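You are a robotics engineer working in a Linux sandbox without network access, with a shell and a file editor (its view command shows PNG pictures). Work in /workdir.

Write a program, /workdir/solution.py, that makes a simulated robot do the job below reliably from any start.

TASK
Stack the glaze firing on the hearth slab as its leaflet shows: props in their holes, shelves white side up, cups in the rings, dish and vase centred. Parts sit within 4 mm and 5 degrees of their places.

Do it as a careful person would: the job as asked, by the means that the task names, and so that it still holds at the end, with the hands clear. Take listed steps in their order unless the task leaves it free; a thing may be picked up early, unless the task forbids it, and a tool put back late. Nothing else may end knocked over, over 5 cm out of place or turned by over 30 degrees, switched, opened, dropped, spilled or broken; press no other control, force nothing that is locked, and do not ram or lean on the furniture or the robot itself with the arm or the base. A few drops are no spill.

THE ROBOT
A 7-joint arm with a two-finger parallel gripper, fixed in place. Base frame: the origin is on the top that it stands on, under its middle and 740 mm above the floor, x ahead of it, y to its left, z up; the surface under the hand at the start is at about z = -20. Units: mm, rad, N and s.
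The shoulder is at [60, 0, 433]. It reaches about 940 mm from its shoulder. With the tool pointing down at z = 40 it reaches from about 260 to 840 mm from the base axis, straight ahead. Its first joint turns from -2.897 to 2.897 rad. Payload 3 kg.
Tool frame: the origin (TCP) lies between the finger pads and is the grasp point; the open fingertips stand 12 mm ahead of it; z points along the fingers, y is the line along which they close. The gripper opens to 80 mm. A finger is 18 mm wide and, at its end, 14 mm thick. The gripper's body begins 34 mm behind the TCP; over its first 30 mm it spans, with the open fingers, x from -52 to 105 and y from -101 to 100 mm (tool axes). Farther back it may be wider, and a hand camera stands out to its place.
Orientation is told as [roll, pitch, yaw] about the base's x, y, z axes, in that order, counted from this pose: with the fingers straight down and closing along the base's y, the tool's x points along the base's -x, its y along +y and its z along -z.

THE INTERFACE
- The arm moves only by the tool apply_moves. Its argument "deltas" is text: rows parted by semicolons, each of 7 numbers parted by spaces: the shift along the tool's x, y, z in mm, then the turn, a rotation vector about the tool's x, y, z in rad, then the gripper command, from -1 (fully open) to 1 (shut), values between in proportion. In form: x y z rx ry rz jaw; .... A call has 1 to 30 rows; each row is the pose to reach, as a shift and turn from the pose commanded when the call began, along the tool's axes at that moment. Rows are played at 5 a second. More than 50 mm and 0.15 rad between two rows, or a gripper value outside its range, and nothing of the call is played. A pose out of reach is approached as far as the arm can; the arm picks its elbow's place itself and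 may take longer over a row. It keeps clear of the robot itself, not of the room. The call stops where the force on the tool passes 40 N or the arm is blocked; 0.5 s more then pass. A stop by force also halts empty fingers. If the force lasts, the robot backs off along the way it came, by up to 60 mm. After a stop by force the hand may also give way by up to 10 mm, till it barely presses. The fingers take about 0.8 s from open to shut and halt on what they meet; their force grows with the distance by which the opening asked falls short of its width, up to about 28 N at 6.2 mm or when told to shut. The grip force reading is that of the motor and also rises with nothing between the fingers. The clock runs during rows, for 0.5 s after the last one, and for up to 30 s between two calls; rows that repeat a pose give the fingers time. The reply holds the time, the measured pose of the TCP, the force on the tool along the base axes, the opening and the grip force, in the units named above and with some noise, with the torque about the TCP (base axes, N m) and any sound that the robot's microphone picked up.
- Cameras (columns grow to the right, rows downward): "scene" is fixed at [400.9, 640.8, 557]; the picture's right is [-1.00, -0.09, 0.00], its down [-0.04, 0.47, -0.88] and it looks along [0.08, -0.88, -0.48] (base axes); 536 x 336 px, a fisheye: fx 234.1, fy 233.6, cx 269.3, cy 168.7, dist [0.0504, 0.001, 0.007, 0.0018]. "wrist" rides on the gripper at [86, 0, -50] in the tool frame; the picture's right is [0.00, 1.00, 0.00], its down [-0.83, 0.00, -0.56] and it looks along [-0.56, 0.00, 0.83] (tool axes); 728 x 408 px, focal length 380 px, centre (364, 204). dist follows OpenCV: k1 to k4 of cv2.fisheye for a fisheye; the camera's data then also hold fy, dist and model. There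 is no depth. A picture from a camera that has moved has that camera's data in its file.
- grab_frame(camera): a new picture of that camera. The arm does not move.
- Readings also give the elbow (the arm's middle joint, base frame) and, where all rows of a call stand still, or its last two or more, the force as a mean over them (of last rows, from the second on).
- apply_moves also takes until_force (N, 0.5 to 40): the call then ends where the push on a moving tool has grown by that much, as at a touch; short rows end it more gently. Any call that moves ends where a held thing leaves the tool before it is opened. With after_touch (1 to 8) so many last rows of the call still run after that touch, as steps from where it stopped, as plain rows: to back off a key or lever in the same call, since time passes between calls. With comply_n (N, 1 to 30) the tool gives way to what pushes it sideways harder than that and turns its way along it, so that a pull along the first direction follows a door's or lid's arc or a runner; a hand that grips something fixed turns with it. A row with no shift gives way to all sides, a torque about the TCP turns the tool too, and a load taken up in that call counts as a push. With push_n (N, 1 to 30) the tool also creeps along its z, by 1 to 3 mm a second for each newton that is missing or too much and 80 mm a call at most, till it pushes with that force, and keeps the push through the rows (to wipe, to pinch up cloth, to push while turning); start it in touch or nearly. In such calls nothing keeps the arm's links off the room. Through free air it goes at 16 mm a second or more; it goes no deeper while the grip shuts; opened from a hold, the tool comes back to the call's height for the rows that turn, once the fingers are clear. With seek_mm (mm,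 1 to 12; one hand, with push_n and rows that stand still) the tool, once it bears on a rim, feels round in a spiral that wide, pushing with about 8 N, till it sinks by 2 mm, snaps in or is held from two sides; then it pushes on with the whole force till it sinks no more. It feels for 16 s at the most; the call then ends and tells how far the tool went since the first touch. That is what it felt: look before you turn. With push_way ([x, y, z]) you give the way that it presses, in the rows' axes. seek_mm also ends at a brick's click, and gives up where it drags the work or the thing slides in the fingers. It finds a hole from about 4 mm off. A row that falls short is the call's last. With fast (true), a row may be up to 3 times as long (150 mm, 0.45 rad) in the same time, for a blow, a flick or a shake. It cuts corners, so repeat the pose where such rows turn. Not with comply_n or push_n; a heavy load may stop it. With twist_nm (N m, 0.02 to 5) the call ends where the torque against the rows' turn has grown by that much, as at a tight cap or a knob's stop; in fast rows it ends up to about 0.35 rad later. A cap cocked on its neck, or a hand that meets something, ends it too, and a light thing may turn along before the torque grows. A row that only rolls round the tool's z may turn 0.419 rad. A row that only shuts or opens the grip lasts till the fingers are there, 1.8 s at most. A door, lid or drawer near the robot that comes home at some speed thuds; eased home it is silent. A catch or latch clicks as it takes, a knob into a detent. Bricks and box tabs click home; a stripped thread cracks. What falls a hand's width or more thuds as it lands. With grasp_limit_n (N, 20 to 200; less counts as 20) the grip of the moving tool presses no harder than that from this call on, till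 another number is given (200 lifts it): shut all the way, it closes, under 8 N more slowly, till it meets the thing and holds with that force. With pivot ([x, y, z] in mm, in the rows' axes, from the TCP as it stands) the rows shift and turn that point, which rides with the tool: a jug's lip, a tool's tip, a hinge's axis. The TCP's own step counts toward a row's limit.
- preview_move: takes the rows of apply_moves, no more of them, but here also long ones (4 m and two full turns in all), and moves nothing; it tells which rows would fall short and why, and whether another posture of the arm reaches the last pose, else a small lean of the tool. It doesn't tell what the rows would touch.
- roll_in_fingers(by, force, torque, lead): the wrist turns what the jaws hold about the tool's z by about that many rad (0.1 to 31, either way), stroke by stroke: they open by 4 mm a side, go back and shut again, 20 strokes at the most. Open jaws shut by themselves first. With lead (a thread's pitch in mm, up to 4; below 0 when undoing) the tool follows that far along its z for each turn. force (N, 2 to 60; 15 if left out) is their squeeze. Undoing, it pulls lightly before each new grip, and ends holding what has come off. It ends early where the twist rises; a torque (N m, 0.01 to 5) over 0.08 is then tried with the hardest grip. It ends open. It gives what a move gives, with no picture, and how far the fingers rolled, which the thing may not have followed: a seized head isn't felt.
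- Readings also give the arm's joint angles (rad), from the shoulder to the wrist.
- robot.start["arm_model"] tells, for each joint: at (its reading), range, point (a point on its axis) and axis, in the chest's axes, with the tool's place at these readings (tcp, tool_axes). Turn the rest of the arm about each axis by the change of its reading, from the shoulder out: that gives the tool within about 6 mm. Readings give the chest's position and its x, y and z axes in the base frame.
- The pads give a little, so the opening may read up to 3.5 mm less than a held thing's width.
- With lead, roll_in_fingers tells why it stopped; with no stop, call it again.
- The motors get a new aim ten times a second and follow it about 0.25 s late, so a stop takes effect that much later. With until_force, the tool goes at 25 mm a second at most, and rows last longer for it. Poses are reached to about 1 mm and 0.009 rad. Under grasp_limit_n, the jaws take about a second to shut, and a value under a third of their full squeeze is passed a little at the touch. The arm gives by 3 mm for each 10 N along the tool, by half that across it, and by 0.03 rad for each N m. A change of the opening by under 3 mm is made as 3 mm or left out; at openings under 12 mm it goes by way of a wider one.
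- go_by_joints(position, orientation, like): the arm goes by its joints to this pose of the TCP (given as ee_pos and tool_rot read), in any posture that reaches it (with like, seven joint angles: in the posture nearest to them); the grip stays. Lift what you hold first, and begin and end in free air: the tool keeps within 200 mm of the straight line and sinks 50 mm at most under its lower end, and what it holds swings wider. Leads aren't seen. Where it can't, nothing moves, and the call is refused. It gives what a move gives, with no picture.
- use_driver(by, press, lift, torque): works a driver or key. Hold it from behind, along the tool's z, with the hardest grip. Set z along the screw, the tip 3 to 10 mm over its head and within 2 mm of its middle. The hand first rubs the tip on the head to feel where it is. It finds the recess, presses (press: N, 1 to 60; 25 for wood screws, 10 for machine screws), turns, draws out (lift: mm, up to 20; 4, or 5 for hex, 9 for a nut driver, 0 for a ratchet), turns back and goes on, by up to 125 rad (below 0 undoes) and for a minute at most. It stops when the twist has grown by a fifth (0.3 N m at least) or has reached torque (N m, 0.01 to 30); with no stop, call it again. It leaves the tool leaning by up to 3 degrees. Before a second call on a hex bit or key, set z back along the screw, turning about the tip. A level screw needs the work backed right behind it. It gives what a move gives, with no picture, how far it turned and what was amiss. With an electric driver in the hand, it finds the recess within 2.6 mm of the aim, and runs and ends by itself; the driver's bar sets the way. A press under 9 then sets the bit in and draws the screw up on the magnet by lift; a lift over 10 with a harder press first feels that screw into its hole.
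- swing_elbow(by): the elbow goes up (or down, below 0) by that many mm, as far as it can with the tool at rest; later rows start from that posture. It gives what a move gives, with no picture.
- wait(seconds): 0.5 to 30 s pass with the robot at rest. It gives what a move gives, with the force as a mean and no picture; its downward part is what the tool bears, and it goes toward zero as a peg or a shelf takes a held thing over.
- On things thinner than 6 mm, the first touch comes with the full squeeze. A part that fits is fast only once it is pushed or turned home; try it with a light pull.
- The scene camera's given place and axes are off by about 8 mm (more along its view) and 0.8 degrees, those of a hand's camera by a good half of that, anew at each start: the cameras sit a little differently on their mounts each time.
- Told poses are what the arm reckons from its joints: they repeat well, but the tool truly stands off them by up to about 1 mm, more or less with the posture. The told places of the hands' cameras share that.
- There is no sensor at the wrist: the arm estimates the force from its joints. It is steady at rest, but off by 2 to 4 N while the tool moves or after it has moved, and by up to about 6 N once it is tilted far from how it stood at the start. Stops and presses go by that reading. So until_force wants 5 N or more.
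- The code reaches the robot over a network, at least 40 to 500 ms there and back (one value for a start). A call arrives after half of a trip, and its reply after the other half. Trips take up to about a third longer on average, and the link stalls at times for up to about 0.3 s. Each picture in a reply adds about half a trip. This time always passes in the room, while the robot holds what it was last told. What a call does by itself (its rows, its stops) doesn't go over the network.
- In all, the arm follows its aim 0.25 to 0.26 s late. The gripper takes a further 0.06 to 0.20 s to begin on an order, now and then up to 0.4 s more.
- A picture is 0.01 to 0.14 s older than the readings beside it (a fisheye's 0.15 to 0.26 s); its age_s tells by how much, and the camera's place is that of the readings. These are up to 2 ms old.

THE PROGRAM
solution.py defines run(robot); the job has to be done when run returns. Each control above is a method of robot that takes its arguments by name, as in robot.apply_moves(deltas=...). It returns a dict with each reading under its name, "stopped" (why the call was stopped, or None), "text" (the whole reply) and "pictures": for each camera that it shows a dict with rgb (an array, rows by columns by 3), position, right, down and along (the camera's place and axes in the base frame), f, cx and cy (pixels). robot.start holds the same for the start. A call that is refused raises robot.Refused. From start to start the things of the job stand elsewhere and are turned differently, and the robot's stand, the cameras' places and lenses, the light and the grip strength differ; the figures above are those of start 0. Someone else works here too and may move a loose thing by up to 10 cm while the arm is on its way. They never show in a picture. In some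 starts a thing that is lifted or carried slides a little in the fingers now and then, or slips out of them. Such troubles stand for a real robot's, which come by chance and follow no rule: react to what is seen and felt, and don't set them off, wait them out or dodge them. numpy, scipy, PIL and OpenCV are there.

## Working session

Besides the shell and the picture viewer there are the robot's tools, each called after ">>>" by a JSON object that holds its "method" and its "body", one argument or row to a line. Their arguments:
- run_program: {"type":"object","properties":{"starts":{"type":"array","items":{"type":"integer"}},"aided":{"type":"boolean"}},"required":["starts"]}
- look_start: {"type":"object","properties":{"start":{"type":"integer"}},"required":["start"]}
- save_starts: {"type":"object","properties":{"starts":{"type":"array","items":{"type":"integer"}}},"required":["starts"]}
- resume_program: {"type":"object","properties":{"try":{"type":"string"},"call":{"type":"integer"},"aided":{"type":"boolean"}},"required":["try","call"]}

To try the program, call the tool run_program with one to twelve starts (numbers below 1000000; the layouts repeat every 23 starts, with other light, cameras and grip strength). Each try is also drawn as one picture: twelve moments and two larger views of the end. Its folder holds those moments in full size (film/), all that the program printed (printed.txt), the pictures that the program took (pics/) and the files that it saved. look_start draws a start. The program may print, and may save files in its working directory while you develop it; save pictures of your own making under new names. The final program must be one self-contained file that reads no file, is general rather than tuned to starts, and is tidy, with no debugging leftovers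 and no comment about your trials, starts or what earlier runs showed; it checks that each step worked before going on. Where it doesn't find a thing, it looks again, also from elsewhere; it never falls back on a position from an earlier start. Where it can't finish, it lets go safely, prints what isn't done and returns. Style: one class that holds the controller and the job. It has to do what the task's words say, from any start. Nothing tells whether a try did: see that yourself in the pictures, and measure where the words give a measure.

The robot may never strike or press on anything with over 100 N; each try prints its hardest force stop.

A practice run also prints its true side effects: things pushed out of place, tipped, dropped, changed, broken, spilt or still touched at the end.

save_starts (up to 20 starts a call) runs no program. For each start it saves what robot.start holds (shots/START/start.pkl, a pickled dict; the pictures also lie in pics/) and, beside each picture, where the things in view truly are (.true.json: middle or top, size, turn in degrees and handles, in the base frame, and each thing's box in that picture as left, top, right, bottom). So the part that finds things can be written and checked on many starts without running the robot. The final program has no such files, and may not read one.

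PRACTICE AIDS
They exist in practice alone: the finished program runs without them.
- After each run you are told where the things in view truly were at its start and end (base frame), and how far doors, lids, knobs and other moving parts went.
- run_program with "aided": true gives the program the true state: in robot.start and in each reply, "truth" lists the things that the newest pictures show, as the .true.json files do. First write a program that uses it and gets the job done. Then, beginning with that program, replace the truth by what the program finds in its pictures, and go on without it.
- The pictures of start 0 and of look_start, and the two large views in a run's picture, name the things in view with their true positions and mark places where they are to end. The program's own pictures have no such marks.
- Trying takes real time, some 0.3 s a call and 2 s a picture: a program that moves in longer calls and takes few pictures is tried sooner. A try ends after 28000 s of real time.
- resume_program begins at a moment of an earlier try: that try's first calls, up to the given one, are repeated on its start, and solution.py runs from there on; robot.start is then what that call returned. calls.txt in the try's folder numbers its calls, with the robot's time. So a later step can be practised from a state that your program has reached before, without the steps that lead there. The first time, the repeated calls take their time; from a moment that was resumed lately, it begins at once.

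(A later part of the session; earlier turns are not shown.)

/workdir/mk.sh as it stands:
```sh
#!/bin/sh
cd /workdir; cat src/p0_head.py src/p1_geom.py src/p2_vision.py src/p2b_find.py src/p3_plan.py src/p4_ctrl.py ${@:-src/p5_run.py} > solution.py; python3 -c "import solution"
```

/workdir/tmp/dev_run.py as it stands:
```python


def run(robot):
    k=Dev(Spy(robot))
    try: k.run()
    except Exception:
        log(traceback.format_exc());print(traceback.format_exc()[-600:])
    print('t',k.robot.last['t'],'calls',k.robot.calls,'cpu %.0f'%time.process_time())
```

```bash
cd /workdir; cat src/p2b_find.py
```

```text
# ---------------------------------------------------------------- finding the parts

# Mixtures for the parts' shades, less the slab's: a weight, then three means and three spreads.
SHADES = {
    "vase": [(0.8, 0.04, -0.13, -0.3, 0.08, 0.025, 0.25), (0.2, 0.23, -0.08, -0.75, 0.1, 0.05, 0.4)],
    "dish": [(0.5, -0.05, 0.14, -0.8, 0.06, 0.025, 0.3), (0.5, 0.0, 0.08, -0.45, 0.1, 0.035, 0.3)],
    "cup": [(0.35, -0.58, -0.03, -1.2, 0.08, 0.02, 0.3), (0.25, -0.43, -0.04, -0.2, 0.07, 0.015, 0.25),
            (0.4, -0.2, -0.04, -0.5, 0.16, 0.025, 0.35)],
    "prop": [(0.3, -0.08, -0.04, -0.75, 0.06, 0.016, 0.3), (0.7, -0.22, -0.056, -0.33, 0.04, 0.014, 0.25)],
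}
SURFACES = {"slab": (0, 0, 0), "board": (0.27, 0.031, -0.275), "holder": (0.567, -0.004, -0.66)}
FAMILIES = {"vase": ("vase",), "dish": ("dish",), "cup": ("cup",), "prop": PROPS}
SHADE_BINS = np.array([0.035, 0.014, 0.2])


def shades(view):
    """Red over blue, green over both, and lightness, as logarithms, at half a picture's size."""
    rgb = cv2.GaussianBlur(view.rgb.astype(np.float32), (0, 0), 0.8)
    logs = np.log(cv2.resize(rgb, None, fx=0.5, fy=0.5, interpolation=cv2.INTER_AREA) + 2)
    return logs @ np.array([[1, 0, -1], [-0.5, 1, -0.5], [1 / 3, 1 / 3, 1 / 3]], np.float32).T


def expectation(view, mount, things, grow=0.0):
    """The halved camera of a picture, and for each of its pixels the depth and index of the thing there."""
    camera = camera_of(view, mount)
    camera.f, camera.centre = camera.f / 2, (camera.centre - 0.5) / 2
    rows, columns = np.indices(np.array(view.rgb.shape[:2]) // 2)
    rays = np.dstack([columns - camera.centre[0], rows - camera.centre[1], np.full(rows.shape, camera.f)]) / camera.f
    depth, which = first_hit(camera.pos, (rays @ camera.R.T).astype(np.float32), things + fingers(view), grow)
    return camera, np.minimum(depth, 3000).astype(np.float32), which


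def slab_shade(views, mount, blocks):
    """The slab's shade in this light, as told by the lightest surface that is not overexposed."""
    names = np.array([thing.name for thing in blocks + fingers(views[0])] + ["nothing"])
    shown = np.array([names[expectation(view, mount, blocks)[2]] for view in views])
    clipped = np.array([view.rgb[::2, ::2].max(2) > 250 for view in views])
    name = next((name for name in SURFACES if clipped[shown == name].mean() < 0.15), "holder")
    return np.median(np.array([shades(view) for view in views])[shown == name], 0) - SURFACES[name]


def evidence(view, mount, things, reference):
    """For each pixel, how much more it is like a part of each family than like what lies behind (-1 to 1)."""
    camera, depth, which = expectation(view, mount, things, 2.0)
    shade = shades(view) - reference
    cells = tuple(np.clip(shade / SHADE_BINS + [32, 24, 15], 0, [63, 47, 19]).astype(int).transpose(2, 0, 1))
    usual = np.full(which.shape, 0.3)
    for index in np.unique(which):
        region = which == index
        counts = np.zeros((64, 48, 20))
        np.add.at(counts, tuple(cell[region] for cell in cells), 1 / (region.sum() + 300) / SHADE_BINS.prod())
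        about = ndimage.maximum_filter(region, 3)
        usual[about] = np.maximum(usual, ndimage.gaussian_filter(counts, 0.6)[cells])[about]
    maps = {}
    for family, mixture in SHADES.items():
        like = sum(weight * np.exp(-0.5 * norm((shade - rest[:3]) / rest[3:]) ** 2) / np.prod(rest[3:]) / 15.7
                   for weight, *rest in mixture)
        maps[family] = np.clip(np.log(like / usual + 1e-9) / 1.5 + 0.3, -1, 1).astype(np.float32)
    return Record(view=view, camera=camera, depth=depth, maps=maps)


def votes(sight, image, points):
    """An image's values where points show in it; 0 for those that are hidden."""
    local = to_local(sight.camera, points)
    pixels = local[..., :2] / np.maximum(local[..., 2:], 15) * sight.camera.f + sight.camera.centre
    shown = in_frame(sight.camera, pixels, 0) & (local[..., 2] > 15)
    return sample(image, pixels) * (shown & (local[..., 2] < sample(sight.depth, pixels) + 3))


@functools.lru_cache(None)
def facets(kind):
    """Points on a round part's outside, their normals scaled by the area they stand for, and which are coloured."""
    half = HALF[kind] - PEG * (kind in PROPS)
    heights = np.linspace(-half, half, int(half / 5) + 2)
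    radii = radius_at(kind, heights * 0.999)
    profile = np.vstack([(0, -half), np.c_[radii, heights], (radii[-1] * 0.6, half), (0, half)])
    middles, sides = (profile[1:] + profile[:-1]) / 2, np.diff(profile, axis=0)
    out = heading((np.arange(10) + np.arange(len(middles))[:, None] * 0.38) * 36 * DEG)
    points = (middles[:, None, :1] * out + middles[:, None, 1:] * UP).reshape(-1, 3)
    normals = (sides[:, None, 1:] * out - sides[:, None, :1] * UP) * middles[:, None, :1] * np.pi / 5
    return points, normals.reshape(-1, 3), (points[:, 2] > BARE_FOOT - half) | (kind in PROPS)


def backing(kind, pos, axes, sights, solids):
    """For many poses of a part, the evidence within its silhouettes (mm2), less a price for sinking into things."""
    x = unit(np.cross([0.01, 0.02, 1.0], axes))
    R = np.stack([x, np.cross(axes, x), axes], 1)
    points, normals, coloured = facets(kind)
    points, normals, total = points @ R + pos[:, None], normals @ R, 0
    for sight in sights:
        area = np.maximum(normals @ unit(sight.camera.pos - pos)[..., None], 0)[..., 0]
        vote = votes(sight, sight.maps["prop" if kind in PROPS else kind], points)
        total = total + (vote * area) @ np.where(coloured, 1, 0.1)
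    sunk = np.min([distance(solid, points[:, ::3]).min(1) for solid in solids], 0)
    return total - 60 * len(sights) * np.maximum(-1 - sunk, 0)


def search_poses(kind, seed, sights, solids):
    """The best backed poses about a point: one that stands upright, and free ones that differ in their axes."""
    ticks = np.arange(-21, 22, 3.0)
    pos = seed + np.stack(np.broadcast_arrays(ticks, ticks[:, None], 0), -1).reshape(-1, 3)
    pos[:, 2] = ground(pos, solids) + HALF[kind]
    scores = backing(kind, pos, np.tile(UP, (len(pos), 1)), sights, solids)
    standing = body(kind, pos[scores.argmax()], np.eye(3), score=1.15 * scores.max())

    random, around = np.random.default_rng(0), heading(np.arange(12) * 30 * DEG)
    axes = np.vstack([UP, -UP, unit(around[::2] + UP), around[:6 if kind in PROPS else 12]])
    pos = np.tile(seed, (len(axes), 1))
    rounds = (10, 30, 20), (7, 16, 20), (5, 16, 8), (4, 24, 6), (3, 24, 4), (2, 24, 4), (1.2, 24, 4)
    for spread, draws, kept in rounds:
        noise = random.normal(0, spread, (len(pos), draws, 7)) * np.linspace(0, 1, draws)[:, None] ** 0.5
        pos = (pos[:, None] + 0.7 * noise[..., :3] + noise[..., 6:] * axes[:, None] * HALF[kind] / 25).reshape(-1, 3)
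        axes = unit(axes[:, None] + noise[..., 3:6] * min(1 / 35, 0.15 / spread)).reshape(-1, 3)
        scores = backing(kind, pos, axes, sights, solids)
        leaders = scores.reshape(-1, draws).argmax(1) + np.arange(0, len(pos), draws)
        leaders = leaders[np.argsort(-scores[leaders])]
        alike = axes[leaders] @ axes[leaders].T
        alike = np.abs(alike) if kind in PROPS else alike
        leaders = leaders[~np.tril(alike > (0.95 if spread < 6 else 2), -1).any(1)][:kept]
        pos, axes, scores = pos[leaders], axes[leaders], scores[leaders]
    return [standing] + [body(kind, p, frame_along(axis), score=score) for p, axis, score in zip(pos, axes, scores)]


def ground(points, solids):
    """The height of the highest level top under each point."""
    height = np.full(points.shape[:-1], TABLE_Z)
    for solid in solids:
        if solid.kind in ("block", "shelf") and solid.R[2, 2] > 0.99:
            top = solid.pos[2] + (SHELF_HALF if solid.kind == "shelf" else solid.half[2])
            under = (distance(solid, points * [1, 1, 0] + (top - 1) * UP) < 0) & (top < points[..., 2] + 15)
            height = np.where(under, np.maximum(height, top), height)
    return height


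def upright(part, solids):
    """A part that nearly stands upright on one of the solids, set exactly so; else the part as it is."""
    axis = part.R[:, 2] * (np.sign(part.R[2, 2]) if part.kind in PROPS else 1)
    above = part.pos[2] - ground(part.pos, solids) - HALF[part.kind]
    for sunk in (0, PEG)[:1 + (part.kind in PROPS)]:
        if tilt_of(axis) < 5 * DEG and abs(above + sunk) < (2 if part.kind in PROPS else 4):
            return body(part.kind, part.pos - (above + sunk) * UP, np.eye(3))
    return part


def pin_down(rough, views, mount, others):
    """Fits a round part to its edges from a rough pose, free to shift and to tilt."""
    result = Record(thing=rough)
    for reaches in ((6, 4, 3), (3, 2, 1.5)):
        result = fit(result.thing, views, mount, others, (5, 5, 5, 0.12, 0.12, 0.001), reaches, result.thing)
        if result.share < 0.3:
            break
    return result


def variants(part, kinds):
    """Poses that a middling fit may have been mistaken for: a prop of the other length, and shaken ones."""
    for kind, end in itertools.product(set(kinds) - {part.kind}, (1, -1)):
        yield body(kind, part.pos + end * (HALF[kind] - HALF[part.kind]) * part.R[:, 2], part.R)
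    for shake in np.random.default_rng(0).normal(0, 3, (4, 6)):
        yield body(part.kind, part.pos + shake[:3], turn(shake[3:] / 25) @ part.R)


def best_fit(guesses, views, mount, others, *kinds):
    """The best fit from rough poses and then from its variants; it stops at one that meets nearly all its edges."""
    def improve(result, poses):
        for rough in poses:
            if result.share < 0.8:
                result = max(result, pin_down(rough, views, mount, others), key=lambda entry: entry.share)
        return result

    result = improve(Record(share=-1, count=0), guesses)
    return improve(result, variants(result.thing, kinds)) if result.share > 0.35 else result


def measured(result, solids):
    """The part of a fit, marked as sure where several pictures agree on it well."""
    part = result.thing if result.thing.kind == "shelf" else upright(result.thing, solids)
    return body(part.kind, part.pos, part.R, share=result.share,
                sure=len(result.edges) > 1 and result.count > 120 and result.share > 0.7)


def doubted(part):
    return body(part.kind, part.pos, part.R, sure=False)


def close_to(thing, views):
    return [view for view in views if norm(to_world(view.tool, CAMERA_AT) - thing.pos) < 480]


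def search_places(board, things):
    """A grid of the points at which a loose part may be."""
    xs, ys = np.arange(-470, 520, 7.0), np.arange(-250, 180, 7.0)
    plan = to_world(board, np.stack(np.broadcast_arrays(xs, ys[:, None], 200.0), -1))
    floor = plan * [1, 1, 0] + ground(plan, things)[..., None] * UP
    return (floor[:, :, None] + np.arange(12, 64, 10)[:, None] * UP).reshape(len(ys), -1, 3)


def find_parts(views, mount, scenery, reference, places, wanted):
    """Looks about the given points for so many parts of each kind, and gives those that it finds."""
    sights = [evidence(view, mount, scenery, reference) for view in views]
    found = []
    for family, kinds in FAMILIES.items():
        open_places, failures = np.ones(places.shape[:2], bool), 0
        while failures < 4 and any(sum(part.kind == kind and part.share > 0.75 for part in found) < wanted.get(kind, 0)
                                   for kind in kinds):
            blur = 3 if family == "prop" else 5
            tally = open_places * sum(votes(sight, cv2.GaussianBlur(sight.maps[family], (0, 0), blur), places)
                                      for sight in sights)
            if tally.max() < 0.3:
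                break
            peak = places.reshape(-1, 3)[tally.argmax()]
            weights = np.maximum(tally - 0.6 * tally.max(), 0) * (norm(places - peak) < 32)
            seed = np.tensordot(weights, places) / weights.sum()
            open_places &= norm(places - peak) > 18
            near = [sight for sight in sights if in_frame(sight.camera, project(sight.camera, seed), -20)]
            solids = [thing for thing in scenery + found if distance(thing, seed) < 90]
            guesses = sorted((pose for kind in kinds for pose in search_poses(kind, seed, near, solids)),
                             key=lambda pose: -pose.score)
            guesses = [pose for pose in guesses[:5] if pose.score > max(0.5 * guesses[0].score, 400)]
            result = best_fit(guesses, [sight.view for sight in near], mount, scenery + found, *kinds)
            if result.share < 0.55 or result.count < 60 or any(distance(part, result.thing.pos) < 5 for part in found):
                failures += 1
                continue
            part = measured(result, solids)
            found.append(part)
            for sight in near:
                covered = expectation(sight.view, mount, [part], 2.0)[2] == 0
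                for image in sight.maps.values():
                    image[covered] = np.minimum(image[covered], 0) * 0.3
    found.sort(key=lambda part: -part.share)
    return [part for kind, count in wanted.items() for part in [p for p in found if p.kind == kind][:count]]


def racked_shelves(board):
    return [carried(board, body("shelf", [RACK_X, y, 71.3], rot(0, RACK_TILT) @ rot(2, -90 * DEG))) for y in RACK_YS]


def fit_shelf(guesses, views, mount, others):
    fits = [fit(guess, views, mount, others, (4, 4, 4, 0.03, 0.03, 0.03), reaches, guess)
            for guess in guesses for reaches in ((3, 2, 1.5), (7, 4, 2.5, 1.5))]
    return max(fits, key=lambda result: result.share)


def refind_shelf(shelf, views, mount, others):
    """A shelf's fit about where it was last known, or else some way off within its plane."""
    result = fit_shelf([shelf], views, mount, others)
    for shift in np.vstack([np.zeros(3), *(far * heading(np.arange(6) * 60 * DEG) for far in (15, 35))]):
        if result.share < (0.7 if shift.any() else 0.88):
            guess = shifted(shelf, shelf.R @ shift)
            wide = fit(guess, views, mount, others, (15, 15, 2, 0.02, 0.02, 0.15), (25, 16, 10, 6, 4, 2.5, 1.5), guess)
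            result = max(result, wide, key=lambda entry: entry.share)
    return result


def whiteness(shelf, views, mount, others, reference):
    """How much whiter a shelf's top face looks than the slab, and its other face browner; 0 if neither shows."""
    votes_cast = [0.0]
    for view, side in itertools.product(views, (1, -1)):
        camera = camera_of(view, mount)
        points = to_world(shelf, np.vstack([circle(side * SHELF_HALF * UP, r, 12)[0] for r in (25, 50)]))
        seen = in_sight(view, camera, points, others)
        if side * unit(to_local(shelf, camera.pos))[2] > 0.2 and seen.sum() > 5:
            warmth = np.median(sample(shades(view), project(camera, points[None, seen]) / 2)[..., 0]) - reference[0]
            votes_cast.append(side * (0.08 - warmth))
    return np.mean(votes_cast)


def find_shelves(views, mount, scenery, reference, board, wanted):
    """Looks for shelves in the racks, either way round and anywhere along them."""
    found, racked = [], racked_shelves(board)
    for shelf in racked:
        if len(found) == wanted or any(t.kind == "shelf" and norm(t.pos - shelf.pos) < 40 for t in scenery):
            continue
        others = scenery + [other for other in racked if other is not shelf and wanted > 1]
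        if whiteness(shelf, views, mount, others, reference) < 0:
            shelf = body("shelf", shelf.pos, shelf.R @ rot(0, np.pi))
        turns = [body("shelf", shelf.pos, shelf.R @ rot(2, angle)) for angle in (0, np.pi / 3)]
        for shifts in ([0], [10, -10, 20, -20, 30, -30, 40, -40]):
            result = fit_shelf([shifted(pose, shift * board.R[:, 0]) for pose in turns for shift in shifts],
                               views, mount, others)
            if result.share > 0.65 and result.count > 100:
                found.append(measured(result, []))
                break
    return found


def fit_held(load, view, mount, others, downs):
    """A held round part's fit. It can only have slid along the pads, most likely one of the ways given, and turned."""
    def attempt(shift, angle=0.0, slack=(3, 0.5, 3, 0.003, 0.01, 0.003)):
        start = carried(view.tool, carried(body("change", shift, rot(1, angle)), relative(view.tool, load)))
        result = fit(start, [view], mount, others, slack, (3, 2, 1.2), body("frame", start.pos, view.tool.R))
        unlikely = 0.5 * abs(angle) + 0.005 * norm(result.thing.pos - load.pos)
        result.merit = (result.share - unlikely) * (result.count >= 15)
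        return result

    best = unmoved = attempt(np.zeros(3))
    if unmoved.share < 0.88:
        best = max((attempt(slide * unit(down * [1, 0, 1])) for down in downs for slide in (6, 10, 14)),
                   key=lambda result: result.merit)
    if max(best.share, unmoved.share) < 0.7:
        best = max((attempt([x, 0, z], angle, (3, 0.5, 3, 0.003, 0.06, 0.003)) for x in (0, 5, -5, 10, -10)
                    for z in (0, 5, -5, 10) for angle in (0, 0.15, -0.15)), key=lambda result: result.merit)
    best = best if best.merit > unmoved.merit + 0.08 else unmoved
    moved = norm(best.thing.pos - load.pos) > 6 or pose_error(best.thing, load)[1] > 5 * DEG
    return best.thing if moved and best.merit > 0.72 else load


def fit_held_shelf(shelf, view, mount, others, down):
    """A held shelf's fit to its edge, whose width tells its distance. It slides the way that it hung, and turns."""
    down = unit(down * [1, 0, 1] + 0.2 * UP)
    pinch = carried(view.tool, body("frame", np.zeros(3), rot(1, np.arctan2(down[0], down[2]))))
    fits = [fit(carried(pinch, carried(body("change", slide * UP, rot(1, angle)), relative(pinch, shelf))), [view],
                mount, others, (2, 0.5, 8, 0.01, 0.1, 0.01), (4, 2.5, 1.5, 0.8, 0.4, 0.4), pinch)
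            for slide in (0, 6, 12, 18) for angle in (0, 0.15, -0.15)]
    best = max(fits, key=lambda result: result.share - 0.012 * norm(result.thing.pos - shelf.pos))
    trusted = best.count > 40 and best.share > (0.9 if norm(best.thing.pos - shelf.pos) < 6 else 0.75)
    return best.thing if trusted else shelf


def pose_error(thing, goal):
    """How far a thing is from a pose, and the angle by which it is turned in a way that shows."""
    if thing.kind in ("shelf", "slab"):
        angle = min(norm(turn_of(thing.R @ rot(2, k * 120 * DEG) @ goal.R.T)) for k in range(3))
    else:
        along = thing.R[:, 2] @ goal.R[:, 2]
        angle = np.arccos(np.clip(abs(along) if thing.kind in PROPS else along, -1, 1))
    return norm(thing.pos - goal.pos), angle


def in_place(part, goal):
    """Whether a part lies at a pose, well within the job's limits; a shelf that rides on a peg does not."""
    if part.kind != goal.kind:
        return False
    shift, angle = pose_error(part, goal)
    off = relative(goal, part)
    rides = part.kind == "shelf" and (abs(off.pos[2]) > 1.1 or tilt_of(off.R[:, 2]) > 1.1 * DEG)
    return shift < 3 and angle < 4 * DEG and not rides
```

```bash
cd /workdir; export OMP_NUM_THREADS=1; ./mk.sh tmp/dev_lib.py tmp/dev_run.py; rm -f log.txt; df -h /workdir | tail -1; du -sh runs; ls runs | tail -5
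```

```text
/dev/vda        252G  9.9G   72G  13% /
8.2G	runs
023_start92
023_start96
023_start97
025_start96
026_start96
```

>>> {"method": "run_program", "body": {
  "starts": [75,107,108,109,111,112,113,114],
  "aided": true
}}

```text
start 75: the program ran to its end; ended at 856 s after 462 calls; force stops 0; side effects: none; picture: runs/027_start75/film.png
truly, at the start (base frame, mm): tall kiln prop middle [429.0, 624.0, 31.0], turned -8.0 degrees; tall kiln prop middle [88.0, 797.0, -7.0], turned 42.0 degrees; tall kiln prop middle [217.0, 661.0, 31.0], turned 116.0 degrees; glazed sake cup middle [654.0, 399.0, 12.0], turned -80.0 degrees; glazed sake cup middle [631.0, 229.0, 12.0], turned -50.0 degrees; glazed sake cup middle [503.0, 155.0, 12.0], turned 102.0 degrees; kiln shelf middle [160.0, 634.0, 71.0], turned 141.0 degrees; short kiln prop middle [606.0, 538.0, -7.0], turned -45.0 degrees; short kiln prop middle [300.0, 640.0, 21.0], turned -175.0 degrees; short kiln prop middle [334.0, 591.0, 19.0], turned -171.0 degrees; glazed salt dish middle [546.0, 283.0, 7.0], turned 59.0 degrees; kiln shelf middle [100.0, 574.0, 71.0], turned 141.0 degrees; glazed posy vase middle [677.0, 280.0, 33.0], turned -152.0 degrees; leaflet middle [351.0, 110.0, 113.0], turned 135.0 degrees; hearth slab middle [393.0, 463.0, 5.0], turned 135.0 degrees; badge bowl middle [530.0, -262.0, 131.0], turned 45.0 degrees
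truly, at the end (base frame, mm): tall kiln prop middle [380.0, 529.0, 52.0], turned -172.0 degrees; kiln shelf middle [397.0, 466.0, 147.0], turned -105.0 degrees; short kiln prop middle [351.0, 421.0, 120.0], turned 165.0 degrees; short kiln prop middle [381.0, 529.0, 120.0], turned 168.0 degrees; short kiln prop middle [458.0, 450.0, 120.0], turned 165.0 degrees; kiln shelf middle [397.0, 466.0, 92.0], turned -105.0 degrees; glazed posy vase middle [396.0, 466.0, 193.0], turned -117.0 degrees; hearth slab middle [392.0, 463.0, 5.0], turned 135.0 degrees; kiln board middle [396.0, 467.0, 1.0], turned 135.0 degrees
The firing is stacked.
t 855.4 calls 462 cpu 832

start 107: the simulator could not run this start; take another

start 108: the program ran to its end; ended at 847 s after 439 calls; force stops 0; side effects: none; picture: runs/027_start108/film.png
truly, at the start (base frame, mm): tall kiln prop middle [443.0, 346.0, 31.0], turned -9.0 degrees; tall kiln prop middle [577.0, 651.0, -7.0], turned -45.0 degrees; tall kiln prop middle [465.0, 475.0, 31.0], turned -49.0 degrees; glazed sake cup middle [815.0, 319.0, 12.0], turned 12.0 degrees; glazed sake cup middle [817.0, 122.0, 12.0], turned 105.0 degrees; glazed sake cup middle [801.0, 32.0, 12.0], turned 78.0 degrees; kiln shelf middle [372.0, 493.0, 71.0], turned 141.0 degrees; short kiln prop middle [425.0, 528.0, 19.0], turned 66.0 degrees; short kiln prop middle [513.0, 429.0, 19.0], turned -128.0 degrees; short kiln prop middle [542.0, 472.0, 19.0], turned 109.0 degrees; glazed salt dish middle [692.0, 183.0, 7.0], turned -108.0 degrees; kiln shelf middle [312.0, 433.0, 71.0], turned 141.0 degrees; glazed posy vase middle [697.0, 68.0, 33.0], turned -27.0 degrees; leaflet middle [252.0, 280.0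, 113.0], turned 135.0 degrees; leaflet middle [563.0, -31.0, 113.0], turned 135.0 degrees; hearth slab middle [605.0, 322.0, 5.0], turned 135.0 degrees
truly, at the end (base frame, mm): tall kiln prop middle [591.0, 387.0, 52.0], turned -64.0 degrees; kiln shelf middle [608.0, 326.0, 147.0], turned 135.0 degrees; short kiln prop middle [592.0, 387.0, 120.0], turned 40.0 degrees; short kiln prop middle [562.0, 280.0, 120.0], turned -133.0 degrees; short kiln prop middle [670.0, 309.0, 120.0], turned 94.0 degrees; kiln shelf middle [607.0, 326.0, 92.0], turned 135.0 degrees; glazed posy vase middle [607.0, 326.0, 193.0], turned -2.0 degrees; hearth slab middle [605.0, 322.0, 5.0], turned 135.0 degrees; kiln board middle [608.0, 325.0, 1.0], turned 135.0 degrees
Looking again: the cup is not where it was.
The firing is stacked.
t 846.2 calls 439 cpu 170

start 109: the program ran to its end; ended at 864 s after 471 calls; force stops 0; side effects: none; picture: runs/027_start109/film.png
truly, at the start (base frame, mm): tall kiln prop middle [622.0, 531.0, -7.0], turned -49.0 degrees; tall kiln prop middle [384.0, 291.0, 31.0], turned 140.0 degrees; tall kiln prop middle [397.0, 480.0, 31.0], turned 89.0 degrees; glazed sake cup middle [653.0, 146.0, 12.0], turned -140.0 degrees; glazed sake cup middle [851.0, 181.0, 12.0], turned -105.0 degrees; glazed sake cup middle [826.0, 89.0, 12.0], turned -31.0 degrees; kiln shelf middle [302.0, 493.0, 71.0], turned 141.0 degrees; short kiln prop middle [706.0, 278.0, 19.0], turned 63.0 degrees; short kiln prop middle [596.0, 487.0, 19.0], turned 3.0 degrees; short kiln prop middle [300.0, 707.0, -7.0], turned 44.0 degrees; glazed salt dish middle [651.0, 433.0, 7.0], turned -104.0 degrees; kiln shelf middle [242.0, 432.0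, 71.0], turned 141.0 degrees; glazed posy vase middle [659.0, 11.0, 33.0], turned -53.0 degrees; leaflet middle [479.0, -51.0, 113.0], turned 134.0 degrees; badge bowl middle [672.0, -403.0, 131.0], turned 45.0 degrees
truly, at the end (base frame, mm): tall kiln prop middle [493.0, 280.0, 52.0], turned -134.0 degrees; tall kiln prop middle [522.0, 387.0, 52.0], turned 74.0 degrees; glazed sake cup middle [494.0, 337.0, 37.0], turned -55.0 degrees; kiln shelf middle [537.0, 326.0, 147.0], turned 135.0 degrees; short kiln prop middle [599.0, 308.0, 120.0], turned 69.0 degrees; short kiln prop middle [492.0, 281.0, 120.0], turned -86.0 degrees; kiln shelf middle [538.0, 324.0, 92.0], turned -105.0 degrees; glazed posy vase middle [537.0, 326.0, 193.0], turned -18.0 degrees; hearth slab middle [534.0, 322.0, 5.0], turned 135.0 degrees; kiln board middle [537.0, 325.0, 1.0], turned 135.0 degrees
truly, parts that move: eyelet press lever turns from 0 (shut) to 75 (open) degrees: -0 at the start, -0 to -0 on the way, -0 at the end
Looking again: the cup is not where it was.
The firing is stacked.
t 863.7 calls 471 cpu 511

start 111: the program ran to its end; ended at 883 s after 461 calls; force stops 0; side effects: none; picture: runs/027_start111/film.png
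truly, at the start (base frame, mm): tall kiln prop middle [400.0, 240.0, 31.0], turned 24.0 degrees; tall kiln prop middle [539.0, 532.0, 31.0], turned -27.0 degrees; tall kiln prop middle [275.0, 606.0, 31.0], turned 137.0 degrees; glazed sake cup middle [805.0, 64.0, 12.0], turned 84.0 degrees; glazed sake cup middle [746.0, 148.0, 12.0], turned -77.0 degrees; glazed sake cup middle [829.0, 330.0, 0.0], turned -40.0 degrees; kiln shelf middle [302.0, 493.0, 71.0], turned 141.0 degrees; short kiln prop middle [431.0, 414.0, 19.0], turned 106.0 degrees; short kiln prop middle [566.0, 487.0, 19.0], turned -6.0 degrees; glazed salt dish middle [689.0, 7.0, 7.0], turned -10.0 degrees; kiln shelf middle [242.0, 432.0, 71.0], turned 141.0 degrees; glazed posy vase middle [904.0, 175.0, 33.0], turned 88.0 degrees; leaflet middle [181.0, 280.0, 113.0], turned 135.0 degrees; hearth slab middle [534.0, 322.0, 5.0], turned 135.0 degrees; kiln board middle [537.0, 325.0, 1.0], turned 135.0 degrees
truly, at the end (base frame, mm): tall kiln prop middle [521.0, 386.0, 52.0], turned 101.0 degrees; glazed sake cup middle [493.0, 337.0, 37.0], turned 48.0 degrees; kiln shelf middle [538.0, 325.0, 147.0], turned 135.0 degrees; short kiln prop middle [521.0, 387.0, 120.0], turned 110.0 degrees; short kiln prop middle [600.0, 309.0, 120.0], turned -21.0 degrees; short kiln prop middle [493.0, 279.0, 120.0], turned 163.0 degrees; kiln shelf middle [538.0, 324.0, 92.0], turned -105.0 degrees; glazed posy vase middle [538.0, 325.0, 193.0], turned -148.0 degrees; hearth slab middle [534.0, 322.0, 5.0], turned 135.0 degrees; kiln board middle [537.0, 325.0, 1.0], turned 135.0 degrees
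The firing is stacked.
t 882.0 calls 459 cpu 263

start 112: the program ran to its end; ended at 272 s after 166 calls; force stops 0; side effects: none; picture: runs/027_start112/film.png
truly, at the start (base frame, mm): tall kiln prop middle [532.0, 520.0, 31.0], turned 30.0 degrees; tall kiln prop middle [311.0, 568.0, 31.0], turned 22.0 degrees; tall kiln prop middle [286.0, 401.0, 31.0], turned 142.0 degrees; glazed sake cup middle [662.0, 491.0, 0.0], turned -55.0 degrees; glazed sake cup middle [666.0, 278.0, 12.0], turned 0.0 degrees; glazed sake cup middle [768.0, 136.0, 12.0], turned 18.0 degrees; kiln shelf middle [231.0, 563.0, 71.0], turned 141.0 degrees; short kiln prop middle [488.0, 581.0, 5.0], turned 41.0 degrees; short kiln prop middle [431.0, 545.0, 19.0], turned -167.0 degrees; short kiln prop middle [431.0, 696.0, -7.0], turned 135.0 degrees; glazed salt dish middle [617.0, 65.0, 7.0], turned 129.0 degrees; kiln shelf middle [171.0, 503.0, 71.0], turned 141.0 degrees; glazed posy vase middle [524.0, 139.0, 33.0], turned 54.0 degrees; leaflet middle [422.0, 40.0, 113.0], turned 135.0 degrees; hearth slab middle [463.0, 392.0, 5.0], turned 135.0 degrees; kiln board middle [467.0, 396.0, 1.0], turned 135.0 degrees
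truly, at the end (base frame, mm): tall kiln prop middle [532.0, 520.0, 31.0], turned 30.0 degrees; tall kiln prop middle [311.0, 568.0, 31.0], turned 22.0 degrees; tall kiln prop middle [286.0, 401.0, 31.0], turned 142.0 degrees; glazed sake cup middle [662.0, 491.0, 0.0], turned -55.0 degrees; glazed sake cup middle [666.0, 278.0, 12.0], turned 0.0 degrees; glazed sake cup middle [768.0, 136.0, 12.0], turned 18.0 degrees; kiln shelf middle [231.0, 563.0, 71.0], turned 141.0 degrees; short kiln prop middle [488.0, 581.0, 5.0], turned 41.0 degrees; short kiln prop middle [431.0, 545.0, 19.0], turned -167.0 degrees; short kiln prop middle [431.0, 696.0, -7.0], turned 135.0 degrees; glazed salt dish middle [617.0, 65.0, 7.0], turned 129.0 degrees; kiln shelf middle [171.0, 503.0, 71.0], turned 141.0 degrees; glazed posy vase middle [524.0, 139.0, 33.0], turned 54.0 degrees; shipping label middle [10.0, 742.0, 55.0], turned 135.0 degrees; fern stamp middle [125.0, 794.0, -8.0], turned 131.0 degrees; leaflet middle [111.0, 351.0, 113.0], turned 135.0 degrees
Stopped: the camera could not be calibrated on the slab. Not in place: tall prop, tall prop, tall prop, cup, cup, cup, shelf, short prop, short prop, short prop, dish, shelf, vase.
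t 271.1 calls 166 cpu 27

start 113: the program ran to its end; ended at 808 s after 443 calls; force stops 0; side effects: none; picture: runs/027_start113/film.png
truly, at the start (base frame, mm): tall kiln prop middle [515.0, 506.0, 31.0], turned -75.0 degrees; tall kiln prop middle [651.0, 435.0, 31.0], turned 17.0 degrees; tall kiln prop middle [402.0, 424.0, 5.0], turned 137.0 degrees; glazed sake cup middle [671.0, 128.0, 12.0], turned 135.0 degrees; glazed sake cup middle [696.0, 47.0, 12.0], turned 118.0 degrees; glazed sake cup middle [762.0, 144.0, 12.0], turned 136.0 degrees; kiln shelf middle [302.0, 493.0, 71.0], turned 141.0 degrees; short kiln prop middle [563.0, 586.0, -7.0], turned -44.0 degrees; short kiln prop middle [467.0, 679.0, -7.0], turned 131.0 degrees; short kiln prop middle [287.0, 634.0, 19.0], turned -13.0 degrees; glazed salt dish middle [729.0, 375.0, 3.0], turned -87.0 degrees; kiln shelf middle [242.0, 432.0, 71.0], turned 141.0 degrees; glazed posy vase middle [892.0, 190.0, 33.0], turned 166.0 degrees; leaflet middle [181.0, 280.0, 113.0], turned 135.0 degrees; shipping label middle [81.0, 672.0, 55.0], turned 135.0 degrees; label feeder middle [54.0, 645.0, 18.0], turned 135.0 degrees
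truly, at the end (base frame, mm): tall kiln prop middle [521.0, 388.0, 52.0], turned 32.0 degrees; glazed sake cup middle [494.0, 338.0, 37.0], turned -170.0 degrees; kiln shelf middle [537.0, 326.0, 147.0], turned 135.0 degrees; short kiln prop middle [492.0, 281.0, 120.0], turned -99.0 degrees; short kiln prop middle [600.0, 309.0, 120.0], turned 24.0 degrees; short kiln prop middle [521.0, 387.0, 120.0], turned -47.0 degrees; kiln shelf middle [538.0, 325.0, 92.0], turned -105.0 degrees; glazed posy vase middle [537.0, 325.0, 193.0], turned -170.0 degrees; hearth slab middle [534.0, 322.0, 5.0], turned 135.0 degrees; kiln board middle [537.0, 325.0, 1.0], turned 135.0 degrees
The firing is stacked.
t 807.8 calls 443 cpu 230

start 114: the program ran to its end; ended at 1035 s after 484 calls; force stops 0; side effects: none; picture: runs/027_start114/film.png
truly, at the start (base frame, mm): tall kiln prop middle [401.0, 252.0, 31.0], turned 29.0 degrees; tall kiln prop middle [277.0, 634.0, -7.0], turned 44.0 degrees; tall kiln prop middle [350.0, 508.0, 26.0], turned 29.0 degrees; glazed sake cup middle [672.0, 377.0, 12.0], turned 136.0 degrees; glazed sake cup middle [781.0, 97.0, 12.0], turned -165.0 degrees; glazed sake cup middle [814.0, 248.0, 12.0], turned -30.0 degrees; kiln shelf middle [337.0, 457.0, 71.0], turned 141.0 degrees; short kiln prop middle [587.0, 537.0, -5.0], turned -46.0 degrees; short kiln prop middle [486.0, 405.0, 19.0], turned 102.0 degrees; short kiln prop middle [372.0, 701.0, -7.0], turned -142.0 degrees; glazed salt dish middle [730.0, 206.0, 7.0], turned 111.0 degrees; kiln shelf middle [277.0, 397.0, 71.0], turned 141.0 degrees; glazed posy vase middle [783.0, -55.0, 33.0], turned -26.0 degrees; hearth slab middle [569.0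, 286.0, 5.0], turned 135.0 degrees; kiln board middle [573.0, 290.0, 1.0], turned 135.0 degrees; leaflet middle [217.0, 245.0, 113.0], turned 135.0 degrees
truly, at the end (base frame, mm): tall kiln prop middle [556.0, 352.0, 52.0], turned 55.0 degrees; glazed sake cup middle [529.0, 301.0, 37.0], turned -158.0 degrees; glazed sake cup middle [605.0, 322.0, 37.0], turned -140.0 degrees; kiln shelf middle [573.0, 291.0, 147.0], turned 135.0 degrees; short kiln prop middle [528.0, 245.0, 120.0], turned -119.0 degrees; short kiln prop middle [556.0, 353.0, 120.0], turned 96.0 degrees; short kiln prop middle [634.0, 275.0, 120.0], turned 68.0 degrees; kiln shelf middle [572.0, 290.0, 92.0], turned -105.0 degrees; glazed posy vase middle [573.0, 290.0, 193.0], turned 8.0 degrees; hearth slab middle [569.0, 286.0, 5.0], turned 135.0 degrees; kiln board middle [573.0, 290.0, 1.0], turned 135.0 degrees
Looking again: the tall prop slipped out of the fingers.
The firing is stacked.
t 1034.0 calls 484 cpu 494
```

```bash
cd /workdir; export OMP_NUM_THREADS=1; cat tmp/lg.sh; cat tmp/sv.py; head -c 5000 runs/027_start112/log.txt; ls runs/027_start112 | head -80 | tr '\n' ' '
```

```text
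#!/bin/sh
# usage: lg.sh run start : compact outline
grep -n -E "choose_move|^ *! |STATE|stock|< (lower|confirm)|REFUSED" runs/$1_start$2/log.txt | sed -e 's/np.float[0-9]*//g' | cut -c1-${3:-200}
"""sv.py run start cols scale n n n... : montage of saved views with the known state drawn"""
import sys;sys.path.insert(0,'/workdir/tmp')
from world import *
def lv(run,s,n):
    d=pickle.load(open(f'/workdir/runs/{run}_start{s}/v{n:03d}.pkl','rb'))
    v=develop(Record(rgb=d['rgb'],tool=body('tool',d['pos'],d['R']),width=d['width'],f=d['f'],centre=np.array([363.5,203.5]),truth=d['truth'],n=n,st=Record(**d['state'])))
    return v
def known(v):
    T=[s.part for s in v.st.steps if s.part]+list(v.st.parts)
    if v.st.load:T.append(carried(v.tool,v.st.load))
    return T
if __name__=='__main__':
    run,s,cols,sc=sys.argv[1],sys.argv[2],int(sys.argv[3]),float(sys.argv[4]);I=[]
    for a in sys.argv[5:]:
        v=lv(run,s,int(a.rstrip('r')));im=draw(v,v.st.mount,[] if a.endswith('r') else known(v),sc=1)
        cv2.putText(im,a,(5,20),0,.7,(0,255,255),2);I.append(im)
    sheet(I,cols,sc=sc)
> find_slab
      pic v0
      #1 t2.8 moves3 [513.  222.8 350.8] w79.9 F [-0.7  1.2 -2.3]   
> calibrate
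      #2 t5.5 joints [419.4 395.2 186.5] w79.9 F [-0.4  0.5  0. ]  dq0.01 
      #3 t6.7 wait [419.4 395.2 186.5] w79.9 F [-0.5  0.5 -0.1]   
      pic v1
      #5 t10.4 joints [456.9 363.8 156.6] w79.9 F [-1.3 -1.   0.5]  dq0.02 
      #6 t11.6 wait [456.9 363.9 156.8] w79.9 F [-1.4 -1.   0.4]   
      pic v2
      #8 t15.5 joints [507.6 359.5 173.7] w79.9 F [-2.6  0.9 -0.6]  dq0.02 
      #9 t16.8 wait [507.4 359.6 173.8] w79.9 F [-2.6  0.9 -0.5]   
      pic v3
      #11 t20.2 joints [480.9 396.9 138.5] w79.9 F [-0.2 -2.  -0.3]  dq0.05 
      #12 t21.4 wait [481.2 396.4 138.5] w79.9 F [ 0.  -2.1 -0.3]   
      pic v4
      #14 t26.2 joints [696.4 151.6 278.5] w79.9 F [-1.9  2.8 -2. ]  dq0.00 
      #15 t27.4 wait [696.1 151.7 278.3] w79.9 F [-1.9  2.9 -2. ]   
      pic v5
      #17 t30.4 joints [539.8 306.7 278.3] w79.9 F [ 1.   1.3 -1.6]  dq0.03 
      #18 t31.7 wait [539.9 306.6 278.2] w79.9 F [ 0.5  1.1 -2.3]   
      pic v6
      #20 t34.3 joints [383.3 461.8 278.3] w79.9 F [ 0.4  0.6 -2.7]  dq0.05 
      #21 t35.5 wait [383.6 461.6 278.1] w79.9 F [ 0.4  0.4 -2.6]   
      pic v7
      #23 t37.8 joints [191.1 652.1 278.3] w79.9 F [ 1.2  0.7 -0.8]  dq0.01 
      #24 t39.1 wait [191.3 651.1 278.3] w79.9 F [-0.9 -0.4 -2.3]   
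      pic v8
      #26 t46.1 joints [250.5 707.5 245.4] w79.9 F [-0.5 -0.6 -1.7]  dq0.01 
      #27 t47.4 wait [250.5 707.5 245.4] w79.9 F [-0.4 -0.5 -1.6]   
      pic v9
      #29 t53.3 joints [348.8 468.6 220.2] w79.9 F [-1.3  0.1 -0.3]  dq0.07 
      #30 t54.6 wait [348.7 468.6 220. ] w79.9 F [-1.3  0.1 -0.3]   
      pic v10
      #32 t57.3 joints [285.2 704.2 279.4] w79.9 F [-0.8  1.3 -1.1]  dq0.04 
      #33 t58.5 wait [285.4 704.1 279.4] w79.9 F [-0.8  1.3 -1.2]   
      pic v11
      #35 t61.4 joints [433.9 557.2 279.8] w79.9 F [-0.6  0.5 -0.8]  dq0.05 
      #36 t62.6 wait [433.8 557.2 279.9] w79.9 F [-0.7  0.3 -0.9]   
      pic v12
      #38 t65.1 joints [596.4 395.3 279.6] w79.9 F [-1.9  2.  -1.5]  dq0.03 
      #39 t66.3 wait [596.5 395.2 279.7] w79.9 F [-2.5  1.6 -1.2]   
      pic v13
      #41 t69.9 joints [761.2 232.8 279.3] w79.9 F [-1.   1.9 -2. ]  dq0.01 
      #42 t71.2 wait [760.8 233.  279.5] w79.9 F [-0.8  1.8 -1.7]   
      pic v14
      #44 t75.7 joints [725.4 185.2 237.8] w79.9 F [ 0.9  2.1 -0.2]  dq0.01 
      #45 t78.6 joints [689.4 153.1 278.2] w79.9 F [-0.4  0.9 -1.6]  dq0.01 
      #46 t79.8 wait [689.6 153.  278.2] w79.9 F [-0.4  1.  -1.6]   
      pic v15
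      #48 t82.7 joints [526.8 315.3 278.4] w79.9 F [ 0.9 -0.3 -1.5]  dq0.02 
      #49 t84.0 wait [526.9 315.2 278.4] w79.9 F [ 0.9 -0.3 -1.4]   
      pic v16
      #51 t86.5 joints [362.5 477.3 278.8] w79.9 F [ 0.6  0.6 -0.5]  dq0.03 
      #52 t87.8 wait [363.7 477.3 277.5] w79.9 F [-1.   0.4 -1.6]   
      pic v17
      #54 t90.0 joints [213.8 624.8 277.9] w79.9 F [-1.2  0.7 -0.9]  dq0.00 
      #55 t91.3 wait [214.1 624.7 277.9] w79.9 F [-2.1  1.  -1. ]   
      pic v18
      #57 t96.2 joints [403.6 404.9 186. ] w79.9 F [-0.1  1.9 -0.3]  dq0.01 
      #58 t97.4 wait [403.6 404.8 186. ] w79.9 F [-0.1  1.7 -0.2]   
      pic v19
      #60 t101.1 joints [441.6 374.6 156.9] w79.9 F [-0.7  2.3 -0.3]  dq0.04 
      #61 t102.3 wait [441.5 374.6 157. ] w79.9 F [-0.6  2.3 -0.4]   
      pic v20
      #63 t106.3 joints [492.4 369.6 173.6] w79.9 F [-2.   1.1 -1.6]  dq0.01 
      #64 t107.5 wait [492.4 369.7 173.7] w79.9 F [-2.   1.1 -1.6]   
      pic v21
      #66 t111.1 joints [464.6 406.7 138.4] w79.9 F [ 1.   0.2 -2.1]  dq0.04 
      #67 t112.3 wait [464.9 406.5 138.5] w79.9 F [ 0.1 -0.2 -1.9]   
      pic v22
      #69 t117.2 joints [695.  151.8 278.1] w79.9 F [-2.   1.6 -2.9]  dq0.00 
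      #70 t118.5 wait [694.9 152.3 278. ] w79.9 F [-2.   1.6 -2.9]   
      pic v23
      #72 t121.4 joints [538.3 307.  277.7] w79.9 F [-0.6  0.7 -0.4]  dq0.04 
      #73 t122.7 wait [538.4 307.  277.5] w79.9 F [-0.7  0.8 -0.7]   
      pic v24
      #75 t126.0 joints [382.3 461.3 277.8] w79.9 F [ 0.6  1.1 -0.6]  dq0.05 
      #76 t127.3 wait [382.3 461.3 277.9] w79.9 F [ 0.5  1.2 -0.8]   
      pic v25
      #78 t129.6 joints [190.2 651.5 278. ] w79.9 F [ 0.7  0.3 -1.8]  dq0.02 
      #79 t130.9 wait [190.5 651.4 277.9] w79.9 F [ 0.7  1.2 -1.9]   
      pic v26
      #81 t138.0 joints [249.4 707.1 245.1] w79.9 F [-0.8  0.6 -0.1]  dq0.02 
      #82 t139.3 wait [249.4 707.1 245.2] w79.9 F [-0.7  0.5  0. ]   
      pic v27
      #84 t145.2 joints [347.7 468.  219. ] w79.9 F [-0.9  1.8 -0.3]  dq0.07 
      #85 t146.5 wait [347.9 468.2 219.3] w79.9 F [-1.   1.5 -1.1]   
      pic v28
      #87 t149.1 joints [283.9 703.6 279.5] w79.9 F [ 0.7  0.  -1.9]  dq0.04 
      #88 t150.4 wait [284.1 703.4 279.8] w79.9 F [ 1.2  0.2 -2.3]   
      pic v29
      #90 t152.5 joints [434.2 555.9 280.4] w79.9 F [-1.3  0.3 -1.8]  dq0.05 
      #91 t153.8 wait [434.3 555.9 279.3] w79.9 F [-2.3  1.1 -1.5]   
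      pic v30
      #93 t1calls.txt film film.png log.txt pics printed.txt solution.py v000.pkl v001.pkl v002.pkl v003.pkl v004.pkl v005.pkl v006.pkl v007.pkl v008.pkl v009.pkl v010.pkl v011.pkl v012.pkl v013.pkl v014.pkl v015.pkl v016.pkl v017.pkl v018.pkl v019.pkl v020.pkl v021.pkl v022.pkl v023.pkl v024.pkl v025.pkl v026.pkl v027.pkl v028.pkl v029.pkl v030.pkl v031.pkl v032.pkl v033.pkl v034.pkl v035.pkl v036.pkl v037.pkl v038.pkl v039.pkl v040.pkl v041.pkl v042.pkl v043.pkl v044.pkl v045.pkl v046.pkl v047.pkl v048.pkl v049.pkl v050.pkl v051.pkl v052.pkl v053.pkl v054.pkl 
```

```bash
cd /workdir; export OMP_NUM_THREADS=1; python3 tmp/sv.py 027 112 2 1 0 1 2 3 4 5
```

```text
(no output)
```

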